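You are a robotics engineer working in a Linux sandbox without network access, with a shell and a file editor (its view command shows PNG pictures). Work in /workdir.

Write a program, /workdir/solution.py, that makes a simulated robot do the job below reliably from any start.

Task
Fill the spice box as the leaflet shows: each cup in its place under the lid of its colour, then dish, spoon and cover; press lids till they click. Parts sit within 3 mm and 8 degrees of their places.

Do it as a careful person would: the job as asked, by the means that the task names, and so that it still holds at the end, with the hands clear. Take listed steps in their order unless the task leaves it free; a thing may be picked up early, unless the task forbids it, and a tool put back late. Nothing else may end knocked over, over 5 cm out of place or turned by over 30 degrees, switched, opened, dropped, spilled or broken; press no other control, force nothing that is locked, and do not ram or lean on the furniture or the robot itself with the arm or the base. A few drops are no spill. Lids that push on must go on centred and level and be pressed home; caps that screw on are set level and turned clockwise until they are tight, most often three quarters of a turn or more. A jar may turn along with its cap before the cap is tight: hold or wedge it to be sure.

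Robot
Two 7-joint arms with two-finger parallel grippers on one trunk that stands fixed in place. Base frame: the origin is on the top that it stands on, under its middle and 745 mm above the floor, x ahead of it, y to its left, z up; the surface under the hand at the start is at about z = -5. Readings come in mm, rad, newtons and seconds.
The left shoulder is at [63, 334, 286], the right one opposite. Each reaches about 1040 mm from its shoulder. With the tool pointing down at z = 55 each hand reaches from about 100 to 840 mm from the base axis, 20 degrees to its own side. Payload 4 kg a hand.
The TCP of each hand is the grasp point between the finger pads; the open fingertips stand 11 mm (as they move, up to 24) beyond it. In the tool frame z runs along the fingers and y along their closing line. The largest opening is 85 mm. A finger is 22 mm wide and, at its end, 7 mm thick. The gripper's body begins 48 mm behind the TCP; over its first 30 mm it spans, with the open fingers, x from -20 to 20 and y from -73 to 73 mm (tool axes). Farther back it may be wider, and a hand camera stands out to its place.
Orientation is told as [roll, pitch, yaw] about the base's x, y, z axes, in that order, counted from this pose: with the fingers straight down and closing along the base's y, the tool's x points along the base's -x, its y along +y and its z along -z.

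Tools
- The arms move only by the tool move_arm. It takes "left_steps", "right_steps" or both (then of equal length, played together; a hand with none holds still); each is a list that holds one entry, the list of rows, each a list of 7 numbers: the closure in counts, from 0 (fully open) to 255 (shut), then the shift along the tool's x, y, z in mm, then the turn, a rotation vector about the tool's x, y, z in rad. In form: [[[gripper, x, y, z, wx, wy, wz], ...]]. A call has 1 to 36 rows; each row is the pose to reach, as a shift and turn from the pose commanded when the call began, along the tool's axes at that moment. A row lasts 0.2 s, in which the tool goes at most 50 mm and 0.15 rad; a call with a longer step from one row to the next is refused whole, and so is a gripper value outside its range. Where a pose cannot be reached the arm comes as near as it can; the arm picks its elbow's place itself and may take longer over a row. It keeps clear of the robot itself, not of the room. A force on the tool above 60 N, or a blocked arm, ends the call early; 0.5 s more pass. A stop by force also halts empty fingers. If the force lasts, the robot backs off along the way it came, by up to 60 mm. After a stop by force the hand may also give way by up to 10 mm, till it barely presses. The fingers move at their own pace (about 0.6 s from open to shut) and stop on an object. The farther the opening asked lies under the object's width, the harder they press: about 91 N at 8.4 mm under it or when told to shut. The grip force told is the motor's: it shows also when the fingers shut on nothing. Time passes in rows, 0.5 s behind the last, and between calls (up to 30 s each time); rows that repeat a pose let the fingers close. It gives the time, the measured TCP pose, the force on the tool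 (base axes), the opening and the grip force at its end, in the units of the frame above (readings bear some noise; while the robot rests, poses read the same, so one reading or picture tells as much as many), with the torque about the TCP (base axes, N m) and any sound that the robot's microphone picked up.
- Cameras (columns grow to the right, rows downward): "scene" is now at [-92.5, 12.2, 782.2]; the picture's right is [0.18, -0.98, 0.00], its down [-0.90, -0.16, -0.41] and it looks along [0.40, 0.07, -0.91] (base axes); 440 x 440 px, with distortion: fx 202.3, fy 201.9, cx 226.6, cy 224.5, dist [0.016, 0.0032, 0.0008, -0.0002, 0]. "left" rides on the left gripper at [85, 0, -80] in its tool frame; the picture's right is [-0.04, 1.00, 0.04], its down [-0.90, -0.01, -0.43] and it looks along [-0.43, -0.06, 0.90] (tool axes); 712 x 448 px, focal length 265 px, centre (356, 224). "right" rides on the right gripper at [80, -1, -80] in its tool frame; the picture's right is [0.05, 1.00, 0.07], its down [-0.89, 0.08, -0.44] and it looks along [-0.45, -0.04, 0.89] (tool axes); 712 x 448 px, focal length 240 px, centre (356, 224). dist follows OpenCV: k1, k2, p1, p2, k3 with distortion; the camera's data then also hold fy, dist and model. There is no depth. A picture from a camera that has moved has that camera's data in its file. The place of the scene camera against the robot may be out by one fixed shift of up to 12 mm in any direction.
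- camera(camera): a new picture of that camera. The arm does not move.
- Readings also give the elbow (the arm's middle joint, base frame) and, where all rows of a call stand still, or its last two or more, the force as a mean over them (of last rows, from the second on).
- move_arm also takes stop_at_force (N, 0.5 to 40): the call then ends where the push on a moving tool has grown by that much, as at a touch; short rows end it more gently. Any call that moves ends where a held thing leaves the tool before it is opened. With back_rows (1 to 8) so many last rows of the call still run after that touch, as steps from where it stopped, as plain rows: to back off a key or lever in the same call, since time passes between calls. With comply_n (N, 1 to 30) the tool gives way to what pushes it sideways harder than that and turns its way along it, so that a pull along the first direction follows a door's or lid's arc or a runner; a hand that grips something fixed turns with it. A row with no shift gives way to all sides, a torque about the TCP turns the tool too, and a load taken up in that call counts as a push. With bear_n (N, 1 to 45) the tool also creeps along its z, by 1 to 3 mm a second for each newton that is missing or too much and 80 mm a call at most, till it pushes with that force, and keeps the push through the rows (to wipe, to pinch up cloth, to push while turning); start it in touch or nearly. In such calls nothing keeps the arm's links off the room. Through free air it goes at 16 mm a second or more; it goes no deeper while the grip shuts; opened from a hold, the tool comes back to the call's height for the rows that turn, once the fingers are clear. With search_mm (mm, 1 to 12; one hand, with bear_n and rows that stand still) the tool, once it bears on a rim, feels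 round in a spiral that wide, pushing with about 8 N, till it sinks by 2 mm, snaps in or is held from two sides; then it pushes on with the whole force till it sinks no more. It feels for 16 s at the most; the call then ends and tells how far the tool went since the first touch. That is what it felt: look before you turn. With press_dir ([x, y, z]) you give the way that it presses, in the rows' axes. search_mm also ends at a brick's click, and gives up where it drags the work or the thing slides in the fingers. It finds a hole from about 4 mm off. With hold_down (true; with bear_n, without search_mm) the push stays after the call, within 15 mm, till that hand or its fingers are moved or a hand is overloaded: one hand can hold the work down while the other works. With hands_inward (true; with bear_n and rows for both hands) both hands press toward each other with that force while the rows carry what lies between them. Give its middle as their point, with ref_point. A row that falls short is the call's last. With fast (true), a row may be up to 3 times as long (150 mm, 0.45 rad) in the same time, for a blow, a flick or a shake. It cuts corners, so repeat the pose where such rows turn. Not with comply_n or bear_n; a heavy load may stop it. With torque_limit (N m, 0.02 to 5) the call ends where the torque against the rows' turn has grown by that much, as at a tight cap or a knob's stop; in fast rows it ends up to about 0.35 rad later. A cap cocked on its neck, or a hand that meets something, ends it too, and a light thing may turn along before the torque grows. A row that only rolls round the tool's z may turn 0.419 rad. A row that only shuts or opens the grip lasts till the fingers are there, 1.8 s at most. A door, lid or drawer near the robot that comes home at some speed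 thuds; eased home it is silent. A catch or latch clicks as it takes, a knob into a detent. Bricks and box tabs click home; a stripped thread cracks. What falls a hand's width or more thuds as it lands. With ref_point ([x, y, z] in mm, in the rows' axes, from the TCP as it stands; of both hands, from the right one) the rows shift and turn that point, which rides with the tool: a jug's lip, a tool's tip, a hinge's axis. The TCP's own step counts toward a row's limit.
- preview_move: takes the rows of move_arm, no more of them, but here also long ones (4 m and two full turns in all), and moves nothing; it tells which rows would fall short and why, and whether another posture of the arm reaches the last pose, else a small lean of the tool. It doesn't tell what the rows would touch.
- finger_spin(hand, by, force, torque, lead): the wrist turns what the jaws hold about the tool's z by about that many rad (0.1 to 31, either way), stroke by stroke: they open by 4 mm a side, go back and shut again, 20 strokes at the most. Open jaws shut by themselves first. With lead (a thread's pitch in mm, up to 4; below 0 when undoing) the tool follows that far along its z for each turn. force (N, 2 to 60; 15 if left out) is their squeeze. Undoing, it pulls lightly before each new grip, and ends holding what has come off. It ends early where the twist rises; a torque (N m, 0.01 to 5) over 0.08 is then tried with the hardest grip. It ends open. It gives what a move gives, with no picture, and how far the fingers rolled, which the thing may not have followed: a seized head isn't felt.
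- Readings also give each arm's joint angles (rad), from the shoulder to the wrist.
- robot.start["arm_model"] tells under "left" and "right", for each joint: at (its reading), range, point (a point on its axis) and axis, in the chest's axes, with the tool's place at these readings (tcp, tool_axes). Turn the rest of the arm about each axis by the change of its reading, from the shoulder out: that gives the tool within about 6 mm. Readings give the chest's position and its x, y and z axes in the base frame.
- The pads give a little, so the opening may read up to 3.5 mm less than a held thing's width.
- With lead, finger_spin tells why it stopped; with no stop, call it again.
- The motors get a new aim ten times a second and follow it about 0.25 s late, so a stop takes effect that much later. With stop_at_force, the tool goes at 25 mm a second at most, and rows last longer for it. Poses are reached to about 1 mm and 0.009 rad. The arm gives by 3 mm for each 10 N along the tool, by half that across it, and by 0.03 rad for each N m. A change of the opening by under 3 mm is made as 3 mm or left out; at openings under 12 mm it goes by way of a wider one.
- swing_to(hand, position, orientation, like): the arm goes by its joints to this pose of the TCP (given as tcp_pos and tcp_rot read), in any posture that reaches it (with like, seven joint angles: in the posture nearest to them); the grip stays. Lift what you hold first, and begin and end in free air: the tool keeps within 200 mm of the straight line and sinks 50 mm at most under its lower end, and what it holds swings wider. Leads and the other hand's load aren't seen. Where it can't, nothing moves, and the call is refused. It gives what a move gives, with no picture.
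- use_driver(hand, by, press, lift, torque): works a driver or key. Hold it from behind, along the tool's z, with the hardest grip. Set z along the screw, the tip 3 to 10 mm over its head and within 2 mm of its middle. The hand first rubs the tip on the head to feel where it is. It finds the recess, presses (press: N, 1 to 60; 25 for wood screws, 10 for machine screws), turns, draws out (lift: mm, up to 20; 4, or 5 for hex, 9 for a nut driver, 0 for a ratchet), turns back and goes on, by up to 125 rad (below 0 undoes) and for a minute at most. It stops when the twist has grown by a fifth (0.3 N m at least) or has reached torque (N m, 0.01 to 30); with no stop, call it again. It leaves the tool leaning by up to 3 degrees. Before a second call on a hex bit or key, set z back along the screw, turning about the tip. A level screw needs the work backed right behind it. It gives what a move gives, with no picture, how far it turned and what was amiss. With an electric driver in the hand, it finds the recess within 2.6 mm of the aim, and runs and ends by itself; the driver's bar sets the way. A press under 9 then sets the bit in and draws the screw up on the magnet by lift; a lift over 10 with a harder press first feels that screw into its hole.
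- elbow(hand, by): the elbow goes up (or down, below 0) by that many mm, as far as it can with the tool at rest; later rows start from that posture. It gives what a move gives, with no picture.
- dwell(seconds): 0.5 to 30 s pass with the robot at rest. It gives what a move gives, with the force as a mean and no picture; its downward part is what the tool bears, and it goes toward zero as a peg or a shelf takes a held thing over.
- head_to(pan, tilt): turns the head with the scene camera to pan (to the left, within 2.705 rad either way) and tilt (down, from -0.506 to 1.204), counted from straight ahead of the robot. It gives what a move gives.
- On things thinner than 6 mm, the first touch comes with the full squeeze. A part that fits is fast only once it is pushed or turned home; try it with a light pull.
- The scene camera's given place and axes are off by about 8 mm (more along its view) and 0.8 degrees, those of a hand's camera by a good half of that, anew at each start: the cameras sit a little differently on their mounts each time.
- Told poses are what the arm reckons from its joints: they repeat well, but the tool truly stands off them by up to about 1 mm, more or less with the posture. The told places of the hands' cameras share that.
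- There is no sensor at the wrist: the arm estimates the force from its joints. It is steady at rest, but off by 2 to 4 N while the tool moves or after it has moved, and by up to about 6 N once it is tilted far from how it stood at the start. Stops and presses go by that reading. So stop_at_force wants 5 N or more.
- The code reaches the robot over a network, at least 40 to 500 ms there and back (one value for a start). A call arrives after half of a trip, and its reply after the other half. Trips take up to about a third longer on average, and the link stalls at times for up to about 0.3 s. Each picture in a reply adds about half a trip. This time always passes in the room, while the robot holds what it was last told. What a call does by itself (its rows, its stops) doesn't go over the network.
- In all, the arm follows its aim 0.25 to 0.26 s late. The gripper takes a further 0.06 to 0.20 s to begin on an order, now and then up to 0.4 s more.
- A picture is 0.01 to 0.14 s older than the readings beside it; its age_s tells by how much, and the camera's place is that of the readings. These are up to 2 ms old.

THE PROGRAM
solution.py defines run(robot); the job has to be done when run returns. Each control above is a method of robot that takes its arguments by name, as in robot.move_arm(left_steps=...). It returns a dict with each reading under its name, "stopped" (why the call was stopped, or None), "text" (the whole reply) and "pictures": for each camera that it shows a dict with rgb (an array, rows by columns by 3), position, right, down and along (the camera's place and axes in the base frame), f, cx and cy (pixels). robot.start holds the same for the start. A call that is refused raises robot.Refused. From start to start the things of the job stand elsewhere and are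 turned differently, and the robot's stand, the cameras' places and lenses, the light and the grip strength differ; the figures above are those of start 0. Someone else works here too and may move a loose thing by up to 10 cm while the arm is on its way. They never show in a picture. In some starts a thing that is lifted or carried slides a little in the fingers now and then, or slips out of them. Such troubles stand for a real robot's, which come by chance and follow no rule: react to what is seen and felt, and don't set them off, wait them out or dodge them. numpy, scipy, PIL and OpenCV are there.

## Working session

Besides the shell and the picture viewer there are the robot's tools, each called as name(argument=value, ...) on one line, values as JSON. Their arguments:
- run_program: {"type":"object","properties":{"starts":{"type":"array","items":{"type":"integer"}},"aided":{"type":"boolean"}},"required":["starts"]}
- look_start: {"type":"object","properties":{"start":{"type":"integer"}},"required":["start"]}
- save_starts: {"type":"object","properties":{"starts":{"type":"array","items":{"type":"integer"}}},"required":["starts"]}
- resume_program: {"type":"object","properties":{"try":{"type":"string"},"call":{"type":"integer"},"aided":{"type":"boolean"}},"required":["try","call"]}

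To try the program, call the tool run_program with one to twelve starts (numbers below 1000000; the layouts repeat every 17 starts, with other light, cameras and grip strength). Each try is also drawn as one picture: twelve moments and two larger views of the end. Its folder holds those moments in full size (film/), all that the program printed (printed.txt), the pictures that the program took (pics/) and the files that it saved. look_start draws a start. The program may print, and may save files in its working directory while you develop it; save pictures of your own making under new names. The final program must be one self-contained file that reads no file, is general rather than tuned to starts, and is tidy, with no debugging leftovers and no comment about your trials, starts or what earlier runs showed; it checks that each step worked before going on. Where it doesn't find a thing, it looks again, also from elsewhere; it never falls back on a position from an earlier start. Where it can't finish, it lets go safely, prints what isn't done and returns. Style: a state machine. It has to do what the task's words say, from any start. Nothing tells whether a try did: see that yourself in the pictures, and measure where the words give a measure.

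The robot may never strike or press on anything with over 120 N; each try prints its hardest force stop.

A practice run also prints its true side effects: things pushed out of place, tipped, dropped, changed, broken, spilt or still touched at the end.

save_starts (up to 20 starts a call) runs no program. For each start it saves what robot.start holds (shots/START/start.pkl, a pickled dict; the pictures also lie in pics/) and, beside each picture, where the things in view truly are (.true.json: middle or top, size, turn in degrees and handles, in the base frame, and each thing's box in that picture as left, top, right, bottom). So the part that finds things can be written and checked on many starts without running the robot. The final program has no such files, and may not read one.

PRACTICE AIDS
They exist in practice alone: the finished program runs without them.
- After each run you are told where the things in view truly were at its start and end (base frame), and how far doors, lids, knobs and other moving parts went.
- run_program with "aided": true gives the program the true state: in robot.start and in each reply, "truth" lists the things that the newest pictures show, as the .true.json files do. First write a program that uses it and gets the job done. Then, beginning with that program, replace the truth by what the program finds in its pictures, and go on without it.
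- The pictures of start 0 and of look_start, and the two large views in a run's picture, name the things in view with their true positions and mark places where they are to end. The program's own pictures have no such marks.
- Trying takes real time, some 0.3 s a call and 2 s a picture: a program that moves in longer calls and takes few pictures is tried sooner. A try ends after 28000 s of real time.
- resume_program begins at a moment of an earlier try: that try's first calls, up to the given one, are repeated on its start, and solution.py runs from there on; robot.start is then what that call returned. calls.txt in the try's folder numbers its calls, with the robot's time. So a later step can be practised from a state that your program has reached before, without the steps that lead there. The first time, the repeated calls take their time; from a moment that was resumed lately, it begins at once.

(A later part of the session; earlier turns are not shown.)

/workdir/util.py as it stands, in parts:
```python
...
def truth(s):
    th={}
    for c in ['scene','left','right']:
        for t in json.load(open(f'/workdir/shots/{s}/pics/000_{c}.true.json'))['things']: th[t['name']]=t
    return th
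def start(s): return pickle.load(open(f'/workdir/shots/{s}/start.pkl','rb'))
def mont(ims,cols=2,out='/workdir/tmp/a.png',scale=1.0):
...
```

View /workdir/tmp/a.png

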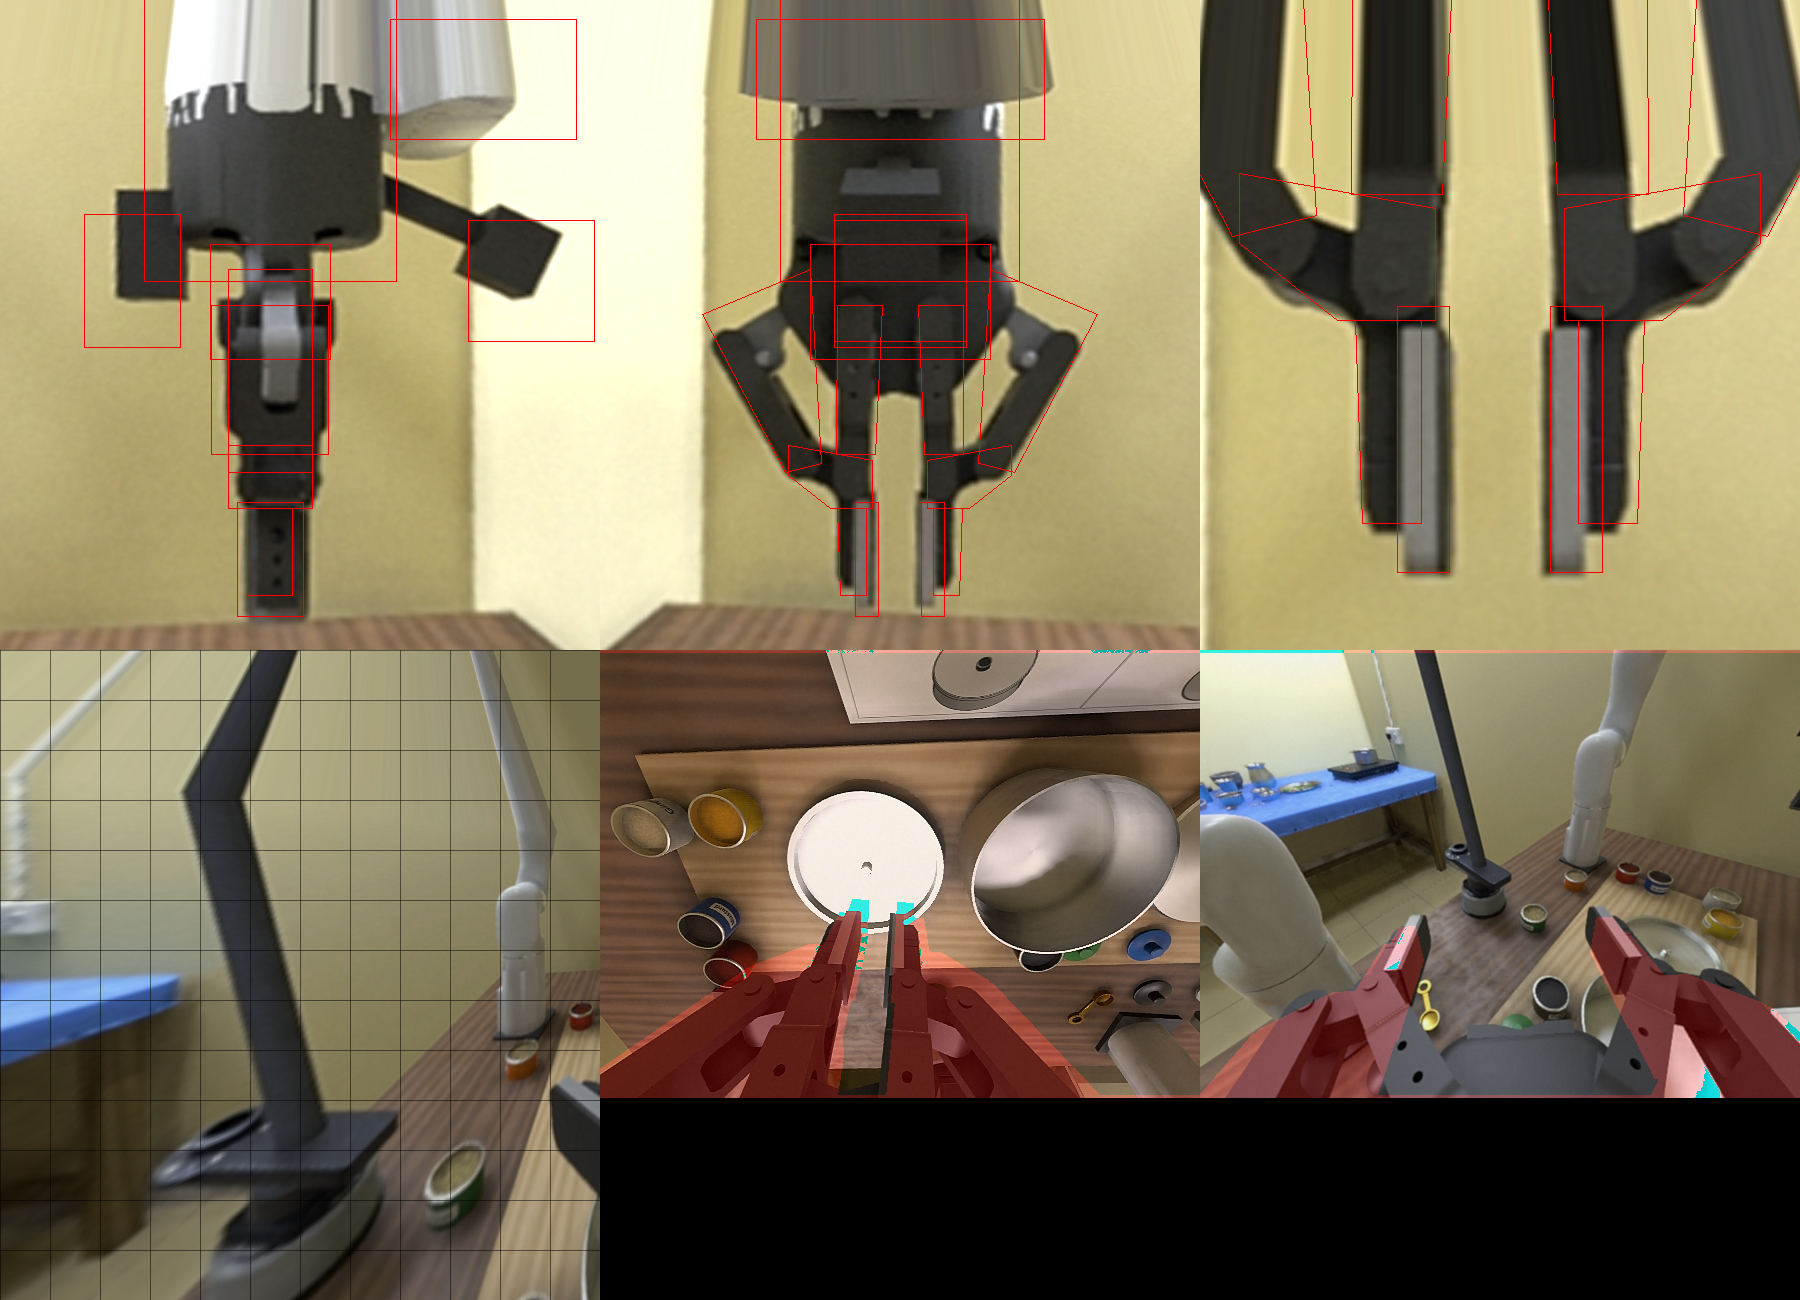

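```bash
cd /workdir && ls && cat build.sh && for f in src/*.py; do echo "#### $f"; cat $f; done
```

```text
build.sh
full.py
lib0.py
pics
runs
shots
solution.py
src
start0
t1.py
t2.py
t3.py
tmp
util.py
#!/bin/sh
cd /workdir; cat src/[a-y]_*.py > full.py
#### src/a_head.py
"""Fills the spice box as its leaflet shows: cups, lids, dish, spoon, cover.

Lengths are in mm, angles in rad, poses are 4x4 matrices in the robot's base frame.
The parts' measures below are nominal; the set's true scale is measured on the tin.
"""
import itertools

import cv2
import numpy as np
from scipy.ndimage import maximum_filter
from scipy.optimize import linear_sum_assignment
from scipy.spatial.transform import Rotation

HANDS = ("left", "right")
COLOURS = ("yellow", "red", "green", "white", "blue", "orange", "black")
UP = np.array([0.0, 0.0, 1.0])

BOARD_SIZE, BOARD_THICK = (810.0, 302.0), 8.0
PAD_THICK = 6.5
#### src/b_geom.py


# ---------------------------------------------------------------- geometry

def unit(v):
    v = np.asarray(v, float)
    return v / np.maximum(np.linalg.norm(v, axis=-1, keepdims=True), 1e-9)


def wrap(angle):
    return (angle + np.pi) % (2 * np.pi) - np.pi


def heading(angle):
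    return np.array([np.cos(angle), np.sin(angle), 0.0])


def bearing(v):
    return float(np.arctan2(v[1], v[0]))


def flat_distance(a, b):
    return float(np.hypot(a[0] - b[0], a[1] - b[1]))


def turn(rotvec):
    return cv2.Rodrigues(np.asarray(rotvec, float))[0]


def turn_of(matrix):
    return Rotation.from_matrix(matrix).as_rotvec()


def turn_between(a, b):
    """The shortest rotation that takes direction a to direction b."""
    axis = np.cross(a, b)
    return turn(unit(axis) * np.arctan2(np.linalg.norm(axis), np.dot(a, b)))


def pose(position=(0, 0, 0), rotation=None):
    matrix = np.eye(4)
    matrix[:3, 3] = position
    if rotation is not None:
        matrix[:3, :3] = rotation
    return matrix


def inverse(matrix):
    return pose(-matrix[:3, :3].T @ matrix[:3, 3], matrix[:3, :3].T)


def apply(matrix, points):
    return np.asarray(points, float) @ matrix[:3, :3].T + matrix[:3, 3]


def shifted(matrix, by):
    return pose(matrix[:3, 3] + by, matrix[:3, :3])


def tilt_of(matrix):
    return float(np.arccos(np.clip(abs(matrix[2, 2]), 0, 1)))


def pointing_down(camera_side, lean=0.0):
    """Tool axes with the fingers down and the camera toward a bearing; lean swings the fingers that way."""
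    x = heading(camera_side)
    return np.column_stack([x, np.cross(-UP, x), -UP]) @ turn([0, lean, 0])
#### src/c_vision.py


# ---------------------------------------------------------------- pictures and outline fitting

class Estimate:
    """Numbers to be fitted, with what is expected of them and how far they may stray from that."""

    def __init__(self, values, spread):
        self.values = np.array(values, float)
        self.expected = self.values.copy()
        self.spread = np.array(spread, float)


class View:
    """A picture, freed of lens distortion, with its camera."""

    def __init__(self, picture, mount, tool=None):
        self.focal = np.array([picture["f"], picture.get("fy") or picture["f"]], float)
        self.centre = np.array([picture["cx"], picture["cy"]], float) - 0.5
        self.rgb = np.ascontiguousarray(picture["rgb"][..., :3])
        if picture.get("dist") is not None:
            lens = np.array([[self.focal[0], 0, self.centre[0]], [0, self.focal[1], self.centre[1]], [0, 0, 1]])
            self.rgb = cv2.undistort(self.rgb, lens, np.asarray(picture["dist"], float))
        self.smooth = cv2.GaussianBlur(self.rgb.astype(np.float32), (0, 0), 0.6)
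        axes = np.column_stack([picture["right"], picture["down"], picture["along"]])
        self.told = pose(picture["position"], turn(turn_of(axes)))
        self.mount = mount
        self.tool = tool
        self.free = np.zeros(self.rgb.shape[:2], np.uint8)
        self.free[3:-3, 3:-3] = 1

    @property
    def pose(self):
        """The camera's pose, corrected by how it sits on its mount."""
        return self.told @ pose(self.mount.values[:3], turn(self.mount.values[3:]))

    @property
    def eye(self):
        return apply(self.told, self.mount.values[:3])

    def project(self, points):
        local = apply(inverse(self.pose), points)
        depth = local[..., 2:]
        return np.where(depth > 5, local[..., :2] / np.maximum(depth, 5) * self.focal + self.centre, -1e4)

    def shows(self, pixels):
        return sample(self.free, pixels, cv2.INTER_NEAREST, cv2.BORDER_CONSTANT) > 0

    def colours(self, points):
        """The colours of those points that are in sight."""
        pixels = self.project(points)
        return sample(self.smooth, pixels)[self.shows(pixels)]

    def hide(self, points, margin=3):
        """Marks what the convex body with these corners covers as out of sight."""
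        pixels = self.project(points)
        pixels = pixels[np.abs(pixels).max(axis=1) < 5e3]
        if len(pixels) >= 3:
            hull = cv2.convexHull(np.round(pixels).astype(np.int32))
            cv2.fillConvexPoly(self.free, hull, 0)
            cv2.polylines(self.free, [hull], True, 0, 2 * margin + 1)


def sample(image, pixels, mode=cv2.INTER_LINEAR, border=cv2.BORDER_REPLICATE):
    shape = pixels.shape[:-1] + image.shape[2:]
    if pixels.size == 0:
        return np.zeros(shape, image.dtype)
    grid = np.clip(pixels, -2e4, 2e4).astype(np.float32).reshape(-1, pixels.shape[-2], 2)
    return cv2.remap(image, grid, None, mode, borderMode=border).reshape(shape)


def level_grid(frame, xs, ys, z=0.0):
    """Points of a plane of a frame, as rows (ys) by columns (xs)."""
    gx, gy = np.meshgrid(xs, ys)
    return apply(frame, np.dstack([gx, gy, np.full(gx.shape, float(z))]))


class Edges:
    """For each point of a shape's outline that a view shows, the likeliest edge within reach (pixels)."""

    def __init__(self, shape, view, reach):
        points, tangents = shape.outline(view)
        pixels = view.project(shape.place(points, view))
        shown = view.shows(pixels)
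        self.share = shown.mean() if len(shown) else 0.0
        self.points, pixels = points[shown], pixels[shown]
        along = unit(view.project(shape.place(self.points + 0.2 * tangents[shown], view)) - pixels)
        self.normals = along[:, ::-1] * [1, -1]
        steps = np.arange(-np.ceil(2 * reach) - 3, np.ceil(2 * reach) + 4) / 2
        lines = pixels[:, None] + steps[:, None] * self.normals[:, None]
        before, mid, after = (sample(view.smooth, lines + k * along[:, None], cv2.INTER_CUBIC) for k in (-1, 0, 1))
        profile = (before + mid + after) / 3
        level = profile.mean(axis=(1, 2))[:, None] + 25
        slope = np.linalg.norm(profile[:, 2:] - profile[:, :-2], axis=2) / level
        crosswise = np.linalg.norm(after - before, axis=2)[:, 2:-2] / 2 / level
        low, top, high = slope[:, :-2], slope[:, 1:-1], slope[:, 2:]
        offsets = steps[2:-2] + 0.25 * (high - low) / np.maximum(2 * top - low - high, 1e-6)
        strength = (top > low) * (top >= high) * top ** 2 / (top ** 2 + 4 * crosswise ** 2 + 0.04 ** 2)
        best = np.argmax(strength * np.exp(-np.minimum((offsets / reach) ** 2, 50) * 1.5), axis=1)
        rows = np.arange(len(best))
        self.strength = strength[rows, best]
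        self.offsets = np.where(self.strength > 0, offsets[rows, best], 0)
        self.pixels = pixels

    @property
    def support(self):
        """How much of the outline in sight lies on a clear edge, from 0 to 1."""
        return float(np.mean(self.strength * np.exp(-0.5 * self.offsets ** 2))) if len(self.points) else 0.0


def fit(pairs, reaches=(4, 3, 2, 1.5, 1.5), mounts=False):
    """Moves shapes, and the cameras' mounts if asked, till the outlines lie on edges; pairs are (shape, view)."""
    blocks = list(dict.fromkeys([shape for shape, _ in pairs] + [view.mount for _, view in pairs if mounts]))
    free = {block: np.flatnonzero(block.spread > 0) for block in blocks}
    ends = np.cumsum([len(free[block]) for block in blocks])
    columns = {block: np.arange(end - len(free[block]), end) for block, end in zip(blocks, ends)}
    for reach in reaches if pairs else ():
        normal = np.eye(ends[-1])
        pull = np.concatenate([(b.expected - b.values)[free[b]] / b.spread[free[b]] for b in blocks])
        for shape, view in pairs:
            edges = Edges(shape, view, reach)
            if len(edges.points) < 6:
                continue
            used = [shape, view.mount] if mounts else [shape]
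            slopes = []
            for block in used:
                for i in free[block]:
                    block.values[i] += 1e-3 * block.spread[i]
                    moved = view.project(shape.place(edges.points, view)) - edges.pixels
                    block.values[i] -= 1e-3 * block.spread[i]
                    slopes.append((moved * edges.normals).sum(axis=1) * 1e3)
            slopes = np.array(slopes)
            weights = edges.strength / (1 + (2.5 * edges.offsets / reach) ** 2)
            at = np.concatenate([columns[block] for block in used])
            normal[np.ix_(at, at)] += (slopes * weights) @ slopes.T
            pull[at] += (slopes * weights) @ edges.offsets
        step = np.linalg.solve(normal, pull)
        for block in blocks:
            block.values[free[block]] += step[columns[block]] * block.spread[free[block]]


def support(shape, views, least_share=0.3):
    """How well the views that show the shape bear it out, from 0 to 1."""
    found = [e for e in (Edges(shape, view, 1.5) for view in views) if e.share >= least_share]
    return sum(e.support * e.share for e in found) / sum(e.share for e in found) if found else 0.0
#### src/d_shapes.py


# ---------------------------------------------------------------- shapes

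def circle(radius, z=0.0, count=48, x=0.0):
    angles = np.arange(count) * 2 * np.pi / count
    c, s, o = np.cos(angles), np.sin(angles), np.zeros(count)
    return np.column_stack([x + radius * c, radius * s, o + z]), np.column_stack([-s, c, o])


def line(a, b, count):
    a, b = np.asarray(a, float), np.asarray(b, float)
    return a + (np.arange(count)[:, None] + 0.5) / count * (b - a), np.tile(unit(b - a), (count, 1))


def joined(*curves):
    return tuple(np.concatenate(part) for part in zip(*curves))


def only(curve, keep):
    return curve[0][keep], curve[1][keep]


def rectangle(half_x, half_y, count):
    corners = [(half_x, half_y, 0), (-half_x, half_y, 0), (-half_x, -half_y, 0), (half_x, -half_y, 0)]
    return joined(*(line(corners[i - 1], corners[i], count) for i in range(4)))


class Board(Estimate):
    """The board's top: x, y, z, the bearing toward the leaflet, its depth and its length."""

    def __init__(self, x, y, facing):
        super().__init__([x, y, 3, facing, BOARD_SIZE[1], BOARD_SIZE[0]], [20, 20, 0, 0.05, 10, 25])

    @property
    def frame(self):
        return pose(self.values[:3], turn(UP * self.values[3]))

    def outline(self, view):
        return rectangle(150, 400, 40)

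    def place(self, points, view=None):
        return apply(self.frame, points * [self.values[4] / 300, self.values[5] / 800, 1])


class Pads(Estimate):
    """The edges of the open finger pads, which tell how a camera sits on its hand."""

    def __init__(self, opening):
        super().__init__([], [])
        y, z = opening / 2, tip_reach(opening)
        edges = joined(line((11, y, z), (11, y + PAD_THICK, z), 5), line((10, y, z), (-10, y, z), 14),
                       line((-11, y, z - 1), (-11, y, z - 36), 20),
                       line((11, y + PAD_THICK, z - 1), (11, y + PAD_THICK, z - 36), 16))
        self.edges = joined(edges, [part * [1, -1, 1] for part in edges])

    def outline(self, view):
        return self.edges

    def place(self, points, view):
        return apply(view.tool, points)
#### src/e_find.py


# ---------------------------------------------------------------- finding things

def find_board(view):
    """The light rectangle of the board on the darker top, and how clear it is."""
    cell, band = 6.0, 3
    xs, ys = np.arange(-150, 900, cell), np.arange(-1000, 1000, cell)
    half_x, half_y = (int(size / 2 / cell) for size in BOARD_SIZE[::-1])
    tone = np.log(view.smooth.mean(axis=2) + 10)
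    best = (-1.0, None)
    for facing in np.radians(np.arange(-80, 81, 2)):
        points = level_grid(pose(rotation=turn(UP * facing)), xs, ys)
        pixels = view.project(points)
        plan, shown = cv2.blur(sample(tone, pixels), (3, 3)), view.shows(pixels)
        total = 0
        for axis, half, length in ((1, half_x, half_y), (0, half_y, half_x)):
            rise = np.clip(np.roll(plan, -band, axis) - np.roll(plan, band, axis), -0.3, 0.3) / 0.3
            rise *= np.roll(shown, -band, axis) & np.roll(shown, band, axis)
            rise = cv2.blur(rise, (1, 2 * length) if axis else (2 * length, 1))
            total = total + (np.roll(rise, half, axis) - np.roll(rise, -half, axis)) * (0.3 if axis else 0.2)
        at = np.unravel_index(np.argmax(total), total.shape)
        if total[at] > best[0]:
            best = (float(total[at]), Board(*points[at][:2], facing))
    fit([(best[1], view)], (6, 5, 4, 3, 2, 1.5))
    return best[1], best[0]


def seat_camera(pads, views):
    """Corrects a hand camera's mount till the open finger pads lie where its pictures show them."""
    mount, trials = views[0].mount, []
    for shift in itertools.product(np.arange(-10, 11, 2.5), np.arange(-10, 11, 2.5), (-6, 0, 6)):
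        mount.values[:] = (*shift, 0, 0, 0)
        edges = Edges(pads, views[0], 4)
        trials.append((np.mean(edges.strength * np.exp(-(edges.offsets / 4) ** 2)), shift))
    results = []
    for _, shift in sorted(trials)[-12:]:
        mount.values[:] = (*shift, 0, 0, 0)
        fit([(pads, view) for view in views], (6, 5, 4, 3, 2, 2, 1.5, 1.5), mounts=True)
        results.append((support(pads, views), tuple(mount.values)))
    quality, mount.values[:] = max(results)
    return quality
#### src/f_body.py


# ---------------------------------------------------------------- the robot's body

def tip_reach(opening):
    """How far the fingertips stand beyond the TCP."""
    return float(np.sqrt(57.5 ** 2 - (opening / 2 - 5.7) ** 2) - 33.6)


def prism(outline_yz, half_x):
    return np.array([[(x, y, z) for y, z in outline_yz] for x in (-half_x, half_x)], float)


def block(xs, half_y, zs):
    return np.array([[(x, -half_y, zs[0]), (x, half_y, zs[0]), (x, half_y, zs[1]), (x, -half_y, zs[1])] for x in xs], float)


def finger_solids(opening):
    """Fingers, links and palm as convex solids in the tool's frame, each given by its two end faces."""
    y, z = opening / 2, tip_reach(opening)
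    side = [
        prism([(y, z), (y + 7, z), (y + 7, z - 38), (y, z - 38)], 11),
        prism([(y + 4, z - 6), (y + 12, z - 6), (y + 12, z - 38), (y + 4, z - 38)], 7.5),
        prism([(y + 1, z - 37), (y + 13, z - 37), (y + 26, z - 42), (y + 32, z - 52), (y + 1, z - 52)], 13.5),
        prism([(y + 19, z - 52), (y + 30, z - 47), (62 + y / 8, -66 - y / 2), (58 + y / 8, -74 - y / 2), (30, -88)], 14),
        prism([(y + 1, z - 56), (y + 13, z - 56), (20, -80), (7, -80)], 19),
    ]
    return side + [solid * [1, -1, 1] for solid in side] + [prism([(-14, -50), (14, -50), (40, -80), (-40, -80)], 15)]


def wrist_solids(lens):
    """The gripper's housing and what is mounted on it; lens is the camera's place in the tool's frame."""
    return [np.array([circle(38, z, 10)[0] for z in (-98, -200)]), block((-22, 16), 18, (-34, 2)) + lens,
            block((38, 86), 48, (-175, -130)), block((-54, -30), 22, (-118, -80))]
```

```bash
cd /workdir && cat lib0.py util.py t1.py t3.py && ls runs shots/0 shots/0/pics runs/011_start5 runs/007_start0
```

```text
import numpy as np, cv2, pickle
from scipy.spatial.transform import Rotation as Rot
R0=np.diag([-1.,1.,-1.])
def rpy(r,p,y): return Rot.from_euler('xyz',[r,p,y]).as_matrix()@R0
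class Bot:
    def __init__(s,robot):
        s.r=robot; s.st=robot.start; s.g={'left':0,'right':0}
    def pose(s,h): return np.array(s.st[h+'_tcp_pos'],float), rpy(*s.st[h+'_tcp_rot'])
    def go(s,h,p,R=None,g=None,step=45,astep=0.14,hold=0,**kw):
        p0,Ra=s.pose(h)
        if R is None: R=Ra
        if p is None: p=p0
        if g is not None: s.g[h]=g
        d=Ra.T@(np.array(p,float)-p0); w=Rot.from_matrix(Ra.T@R).as_rotvec()
        n=int(max(1,np.ceil(np.linalg.norm(d)/step),np.ceil(np.linalg.norm(w)/astep)))
        rows=[[s.g[h],*map(float,d*k/n),*map(float,w*k/n)] for k in range(1,n+1)]
        rows+= [rows[-1]]*hold
        s.st=s.r.move_arm(**{h+'_steps':[rows]},**kw)
        return s.st
    def show(s,h,tag=''):
        t=s.st
        print(tag,t['time_s'],t[h+'_tcp_pos'],t[h+'_tcp_rot'],'F',t[h+'_ft_force'],'w',t[h+'_width'],'gf',t[h+'_finger_force'],(t['stopped'] or '')[:60],{k:v for k,v in t.items() if k not in s.r.start and 'allow' not in k and 'mean' not in k and 'stopped' not in k and k not in('truth','stopped')} or '')
def tr(r,name):
    for t in r['truth']:
        if t['name'].startswith(name[0]) and t['name'].endswith(name[1]): return t
def ptr(r,name):
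    t=tr(r,name); print('   ',t and (t['name'],t['centre'],t['yaw'],t['tilt'],t['foot_top_z']))
def cnt(w): return int(round(255*(1-w/85.)))
def tt(r,name):
    t=tr(r,name); return t and ([int(x) for x in t['centre']],int(t['yaw']),t['tilt'])
import pickle,json,numpy as np,cv2
def truth(s):
    th={}
    for c in ['scene','left','right']:
        for t in json.load(open(f'/workdir/shots/{s}/pics/000_{c}.true.json'))['things']: th[t['name']]=t
    return th
def start(s): return pickle.load(open(f'/workdir/shots/{s}/start.pkl','rb'))
def mont(ims,cols=2,out='/workdir/tmp/a.png',scale=1.0):
    ims=[cv2.imread(i) if isinstance(i,str) else i for i in ims]
    h=max(i.shape[0] for i in ims); w=max(i.shape[1] for i in ims)
    rows=(len(ims)+cols-1)//cols
    M=np.zeros((rows*h,cols*w,3),np.uint8)
    for k,i in enumerate(ims):
        if i.ndim==2: i=np.dstack([i]*3)
        M[k//cols*h:k//cols*h+i.shape[0],k%cols*w:k%cols*w+i.shape[1]]=i
    if scale!=1: M=cv2.resize(M,None,fx=scale,fy=scale,interpolation=cv2.INTER_CUBIC if scale>1 else cv2.INTER_AREA)
    cv2.imwrite(out,M)
np.set_printoptions(suppress=True,linewidth=200)
from util import *
from full import *
import time
ims=[];P=[]
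for s in range(37):
    d=start(s)
    v=View(d['pictures']['scene'],Estimate(np.zeros(6),np.ones(6)))
    t=time.time(); b,q=find_board(v)
    if s<17: print(s,b.values.round(2),round(q,2),round(support(b,[v]),2),round(time.time()-t,1),np.round(d['left_joint angles'],1),np.round(d['right_joint angles'],1))
    else: print(s,b.values.round(2),round(q,2))
    if s<17: P+=[(n,apply(inverse(b.frame),t['centre'])) for n,t in truth(s).items()]
for k in ('tin','cover','dish','spoon',' cup','lid'):
    a=np.array([p for n,p in P if n.endswith(k)]); print(k,a.min(0).round(),a.max(0).round())
from util import *
from full import *
from lib0 import rpy
import time
ims=[];M=[];O=[]
for s in range(37):
  d=start(s)
  for h in HANDS:
    T=pose(d[h+'_tcp_pos'],rpy(*d[h+'_tcp_rot']))
    v=View(d['pictures'][h],Estimate(np.zeros(6),[4,4,5,.008,.008,.008]),T)
    P=Pads(d[h+'_width']); t=time.time(); q=seat_camera(P,[v]); t=time.time()-t
    M.append([*v.mount.values[:3],*np.degrees(v.mount.values[3:]),q,*apply(inverse(T),v.told[:3,3])]); e=Edges(P,v,2); O.append(e.offsets*(e.strength>.4))
    if s in (0,3,5,7,12,15) and h=='left':
        px=v.project(P.place(P.edges[0],v)); k=5
        for half in (px[:55],px[55:]):
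            o=np.round(half.mean(0)-[32,55]).astype(int)
            im=cv2.resize(v.rgb[o[1]:o[1]+120,o[0]:o[0]+64,::-1],None,fx=k,fy=k,interpolation=cv2.INTER_CUBIC); im=(255*(im/255.)**.6).astype(np.uint8)
            for p in half: cv2.circle(im,tuple(np.round((p-o+.5)*k-.5).astype(int)),1,(0,0,255),-1)
            ims.append(im)
M=np.array(M); print(M.mean(0).round(2),M.std(0).round(2),M.min(0).round(2),M.max(0).round(2),t,sep='\n'); print(np.mean(O,0).round(1))
mont(ims,6)
runs:
002_start1
003_start0
005_start0
006_start0
007_start0
008_start0
008_start17
009_start0
010_start1
010_start16
010_start4
011_start5

runs/007_start0:
calls.txt
film
film.png
pics
printed.txt
solution.py

runs/011_start5:
calls.txt
film
film.png
log.pkl
pics
printed.txt
solution.py

shots/0:
pics
start.pkl

shots/0/pics:
000_left.json
000_left.png
000_left.true.json
000_right.json
000_right.png
000_right.true.json
000_scene.json
000_scene.png
000_scene.true.json
```

```bash
cd /workdir && cat solution.py && python -c "
from util import *
mont([f'shots/{s}/pics/000_scene.png' for s in range(17)],6,scale=0.8)
d=start(0)
print([k for k in d]); print(d['arm_model']['left'])
print({k:v for k,v in d['pictures']['left'].items() if k!='rgb'})
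print(list(truth(0).values())[:3])
"; ls runs/*/pics | head -120 | tr '\n' ' '
```

```text
import numpy as np, cv2, pickle
from scipy.spatial.transform import Rotation as Rot
R0=np.diag([-1.,1.,-1.])
def rpy(r,p,y): return Rot.from_euler('xyz',[r,p,y]).as_matrix()@R0
class Bot:
    def __init__(s,robot):
        s.r=robot; s.st=robot.start; s.g={'left':0,'right':0}
    def pose(s,h): return np.array(s.st[h+'_tcp_pos'],float), rpy(*s.st[h+'_tcp_rot'])
    def go(s,h,p,R=None,g=None,step=45,astep=0.14,hold=0,**kw):
        p0,Ra=s.pose(h)
        if R is None: R=Ra
        if p is None: p=p0
        if g is not None: s.g[h]=g
        d=Ra.T@(np.array(p,float)-p0); w=Rot.from_matrix(Ra.T@R).as_rotvec()
        n=int(max(1,np.ceil(np.linalg.norm(d)/step),np.ceil(np.linalg.norm(w)/astep)))
        rows=[[s.g[h],*map(float,d*k/n),*map(float,w*k/n)] for k in range(1,n+1)]
        rows+= [rows[-1]]*hold
        s.st=s.r.move_arm(**{h+'_steps':[rows]},**kw)
        return s.st
    def show(s,h,tag=''):
        t=s.st
        print(tag,t['time_s'],t[h+'_tcp_pos'],t[h+'_tcp_rot'],'F',t[h+'_ft_force'],'w',t[h+'_width'],'gf',t[h+'_finger_force'],(t['stopped'] or '')[:60],{k:v for k,v in t.items() if k not in s.r.start and 'allow' not in k and 'mean' not in k and 'stopped' not in k and k not in('truth','stopped')} or '')
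def tr(r,name):
    for t in r['truth']:
        if t['name'].startswith(name[0]) and t['name'].endswith(name[1]): return t
def ptr(r,name):
    t=tr(r,name); print('   ',t and (t['name'],t['centre'],t['yaw'],t['tilt'],t['foot_top_z']))
def cnt(w): return int(round(255*(1-w/85.)))
def tt(r,name):
    t=tr(r,name); return t and ([int(x) for x in t['centre']],int(t['yaw']),t['tilt'])
def run(robot):
    b=Bot(robot); L,Rr='left','right'; log=[]
    def pic(c):
        r=robot.camera(camera=c); log.append((c,r['pictures'][c],{k:v for k,v in b.st.items() if k!='pictures'}))
    def J(h,t=''): print(t,b.st['time_s'],b.st[h+'_tcp_pos'],b.st[h+'_joint angles'],b.st[h+'_elbow'],{k:v for k,v in b.st.items() if k not in robot.start})
    b.st=robot.elbow(hand=L,by=200); J(L,'elbow')
    b.st=robot.swing_to(hand=L,position=[400,120,200],orientation=[0,0,2.6],like=[0.55,0.3,0,1.7,0,1.1,0]); J(L,'swing')
    b.st=robot.swing_to(hand=Rr,position=[400,-150,280],orientation=[0,0,-2.6],like=[0.5,0.3,0,1.7,0,1.1,0]); J(Rr,'swing')
    b.go(Rr,[400,-80,190],rpy(0,1.57,-1.57)); J(Rr)
    b.go(L,None,rpy(0,0,3.14),g=cnt(14)); pic(Rr); pic(L)
    b.go(L,None,rpy(0,0,1.57)); pic(Rr)
    b.go(L,[400,30,290]); pic(Rr)
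    b.go(Rr,[400,-200,200],rpy(0,0,-2.6)); 
    b.go(L,[400,400,250],rpy(0,0,3.14)); J(L)
    b.st=robot.swing_to(hand=Rr,position=[300,-200,300],orientation=[0,1.4,-0.7]); J(Rr,'swing'); pic(Rr)
    pickle.dump(log,open('log.pkl','wb'))
    p=np.array([400,400,250.]); R=rpy(0,0,3.14)
    for d in ([0,0,-100],[0,0,0],[0,0,0],[0,0,-30],[0,0,0],[0,0,-10],[100,-100,0],[0,0,0],[0,0,0],[0,0,-20],[1,0,0],[0,1,0],[-1,0,0],[0,0,-5]):
        p=p+d; b.go(L,p,R); print(d,np.round(b.pose(L)[0]-p,1),np.round(Rot.from_matrix(b.pose(L)[1]@R.T).as_rotvec(),3),end=' ')
        b.st=robot.dwell(seconds=0.5); print(np.round(b.pose(L)[0]-p,1))
['stopped', 'text', 'time_s', 'left_tcp_pos', 'left_tcp_rot', 'left_ft_force', 'left_torque', 'left_width', 'left_finger_force', 'left_joint angles', 'left_elbow', 'right_tcp_pos', 'right_tcp_rot', 'right_ft_force', 'right_torque', 'right_width', 'right_finger_force', 'right_joint angles', 'right_elbow', 'chest position', 'chest axes', 'head pan, tilt', 'pictures', 'arm_model']
{'at': [0.59708, 0.42708, 1.0931, 1.65422, -0.39183, 1.30062, -2.57628], 'range': [[-3.05433, 3.05433], [-2.19911, 2.19911], [-3.05433, 3.05433], [0.03491, 2.53073], [-3.05433, 3.05433], [-2.04204, 2.04204], [-3.05433, 3.05433]], 'point': [[60.0, 330.0, -128.3], [63.0, 334.4, 0.0], [138.7, 290.7, 191.5], [213.3, 236.4, 380.7], [385.6, 338.8, 323.0], [471.9, 393.4, 294.8], [472.2, 393.3, 127.4]], 'axis': [[0.0, 0.0, -1.0], [0.5623, 0.8269, 0.0], [0.3425, -0.2329, 0.9102], [-0.4099, 0.8347, 0.3678], [0.8139, 0.5167, -0.2657], [-0.5361, 0.8442, -0.0004], [0.0012, 0.0003, -1.0]], 'slides': [False, False, False, False, False, False, False], 'tcp': [472.4, 393.3, -14.7], 'tool_axes': [[-1.0, -0.0005, -0.0012], [-0.0005, 1.0, 0.0003], [0.0012, 0.0003, -1.0]]}
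{'position': array([387.8, 394.2, 351.3]), 'right': array([ 0.0377,  0.9983, -0.0459]), 'down': array([ 0.9013, -0.0142,  0.433 ]), 'along': array([ 0.4316, -0.0577, -0.9002]), 'f': 264.6, 'cx': 356.0, 'cy': 224.0, 'age_s': 0.103}
[{'name': 'spice tin', 'centre': [398.0, 21.0, 35.0], 'size': [151.0, 151.0, 65.0], 'yaw': -91.0, 'tilt': 0, 'foot_top_z': [3.0, 68.0], 'box': [407, 71, 537, 195]}, {'name': 'yellow turmeric cup', 'centre': [165.0, 290.0, 11.0], 'size': [47.0, 47.0, 32.0], 'yaw': -86.0, 'tilt': 0, 'foot_top_z': [-5.0, 27.0]}, {'name': 'red chilli cup', 'centre': [426.0, 461.0, 17.0], 'size': [47.0, 47.0, 32.0], 'yaw': 118.0, 'tilt': 21, 'foot_top_z': [-9.0, 44.0]}]
runs/002_start1/pics: 000_left.json 000_left.png 000_right.json 000_right.png 000_scene.json 000_scene.png  runs/003_start0/pics: 000_left.json 000_left.png 000_right.json 000_right.png 000_scene.json 000_scene.png 002_right.json 002_right.png 004_right.json 004_right.png 007_right.json 007_right.png 010_right.json 010_right.png 013_left.json 013_left.png 016_left.json 016_left.png  runs/005_start0/pics: 000_left.json 000_left.png 000_right.json 000_right.png 000_scene.json 000_scene.png 002_right.json 002_right.png 005_right.json 005_right.png 016_right.json 016_right.png 026_right.json 026_right.png 027_left.json 027_left.png 029_right.json 029_right.png 030_left.json 030_left.png 033_left.json 033_left.png  runs/006_start0/pics: 000_left.json 000_left.png 000_right.json 000_right.png 000_scene.json 000_scene.png 015_left.json 015_left.png  runs/007_start0/pics: 000_left.json 000_left.png 000_right.json 000_right.png 000_scene.json 000_scene.png 011_left.json 011_left.png 015_left.json 015_left.png 019_left.json 019_left.png 028_left.json 028_left.png 032_left.json 032_left.png 035_left.json 035_left.png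 044_left.json 044_left.png 048_left.json 048_left.png 051_left.json 051_left.png 056_right.json 056_right.png  runs/008_start0/pics: 000_left.json 000_left.png 000_right.json 000_right.png 000_scene.json 000_scene.png 051_left.json 051_left.png 059_left.json 059_left.png  runs/008_start17/pics: 000_left.json 000_left.png 000_right.json 000_right.png 000_scene.json 000_scene.png 049_left.json 049_left.png 057_left.json 057_left.png  runs/009_start0/pics: 057_right.json 057_right.png 066_right.json 066_right.png 080_right.json 
```

View /workdir/tmp/a.png

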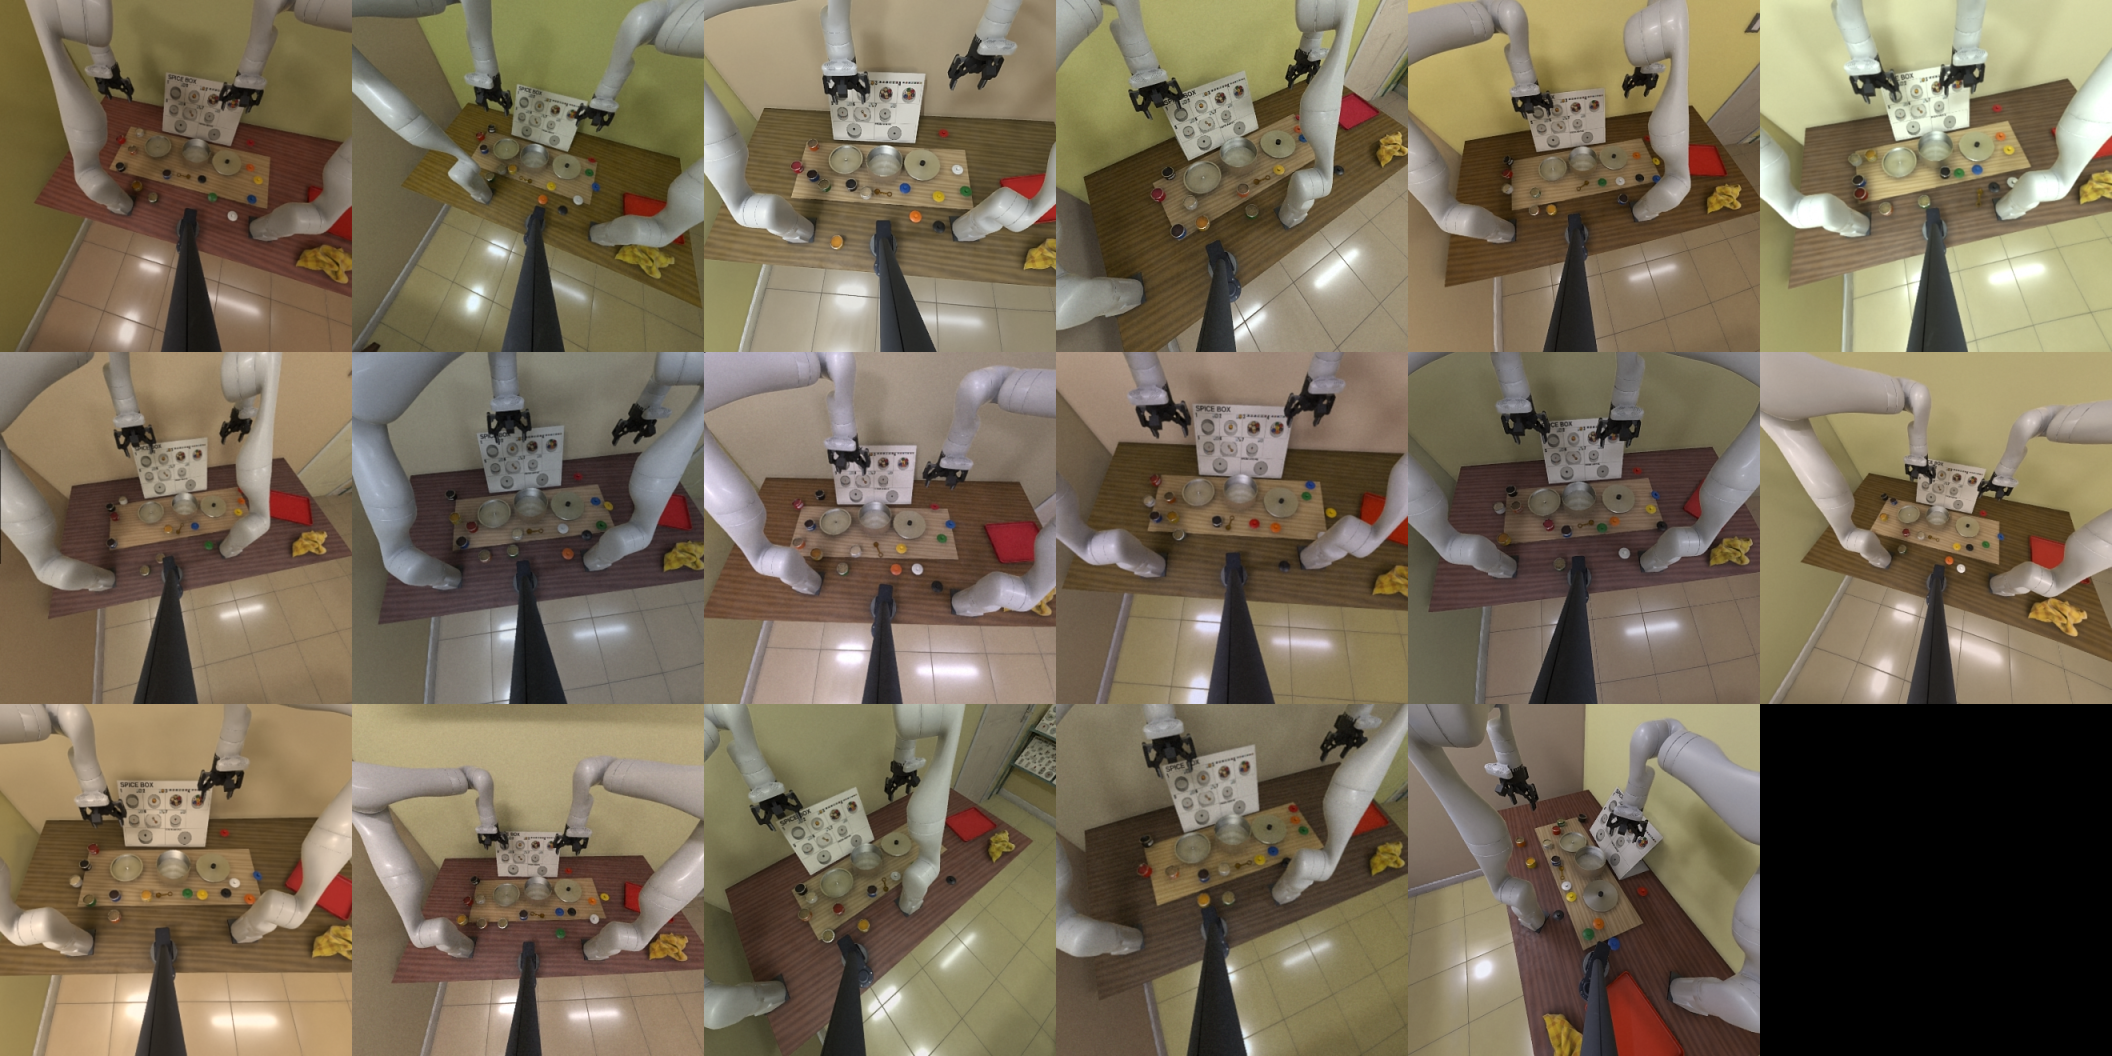

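```bash
cd /workdir && python -c "
from util import *
mont(['runs/007_start0/pics/011_left.png','runs/007_start0/pics/044_left.png','runs/007_start0/pics/056_right.png','runs/009_start0/pics/057_right.png','runs/009_start0/pics/066_right.png','runs/009_start0/pics/080_right.png','shots/5/pics/000_left.png','shots/5/pics/000_right.png'],2)
"; ls runs/009_start0/pics/*.png runs/010*/pics/*.png | tr '\n' ' '
```

```text
runs/009_start0/pics/057_right.png runs/009_start0/pics/066_right.png runs/009_start0/pics/080_right.png runs/009_start0/pics/084_right.png runs/009_start0/pics/093_right.png runs/009_start0/pics/107_right.png runs/009_start0/pics/111_left.png runs/009_start0/pics/120_left.png runs/009_start0/pics/129_left.png runs/009_start0/pics/133_left.png runs/009_start0/pics/140_left.png runs/009_start0/pics/143_left.png runs/009_start0/pics/145_left.png runs/009_start0/pics/149_left.png runs/009_start0/pics/153_right.png runs/009_start0/pics/163_right.png runs/009_start0/pics/177_right.png runs/010_start1/pics/000_left.png runs/010_start1/pics/000_right.png runs/010_start1/pics/000_scene.png runs/010_start1/pics/002_scene.png runs/010_start1/pics/004_left.png runs/010_start16/pics/000_left.png runs/010_start16/pics/000_right.png runs/010_start16/pics/000_scene.png runs/010_start16/pics/002_scene.png runs/010_start16/pics/004_left.png runs/010_start4/pics/000_left.png runs/010_start4/pics/000_right.png runs/010_start4/pics/000_scene.png runs/010_start4/pics/002_scene.png runs/010_start4/pics/004_left.png 
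```

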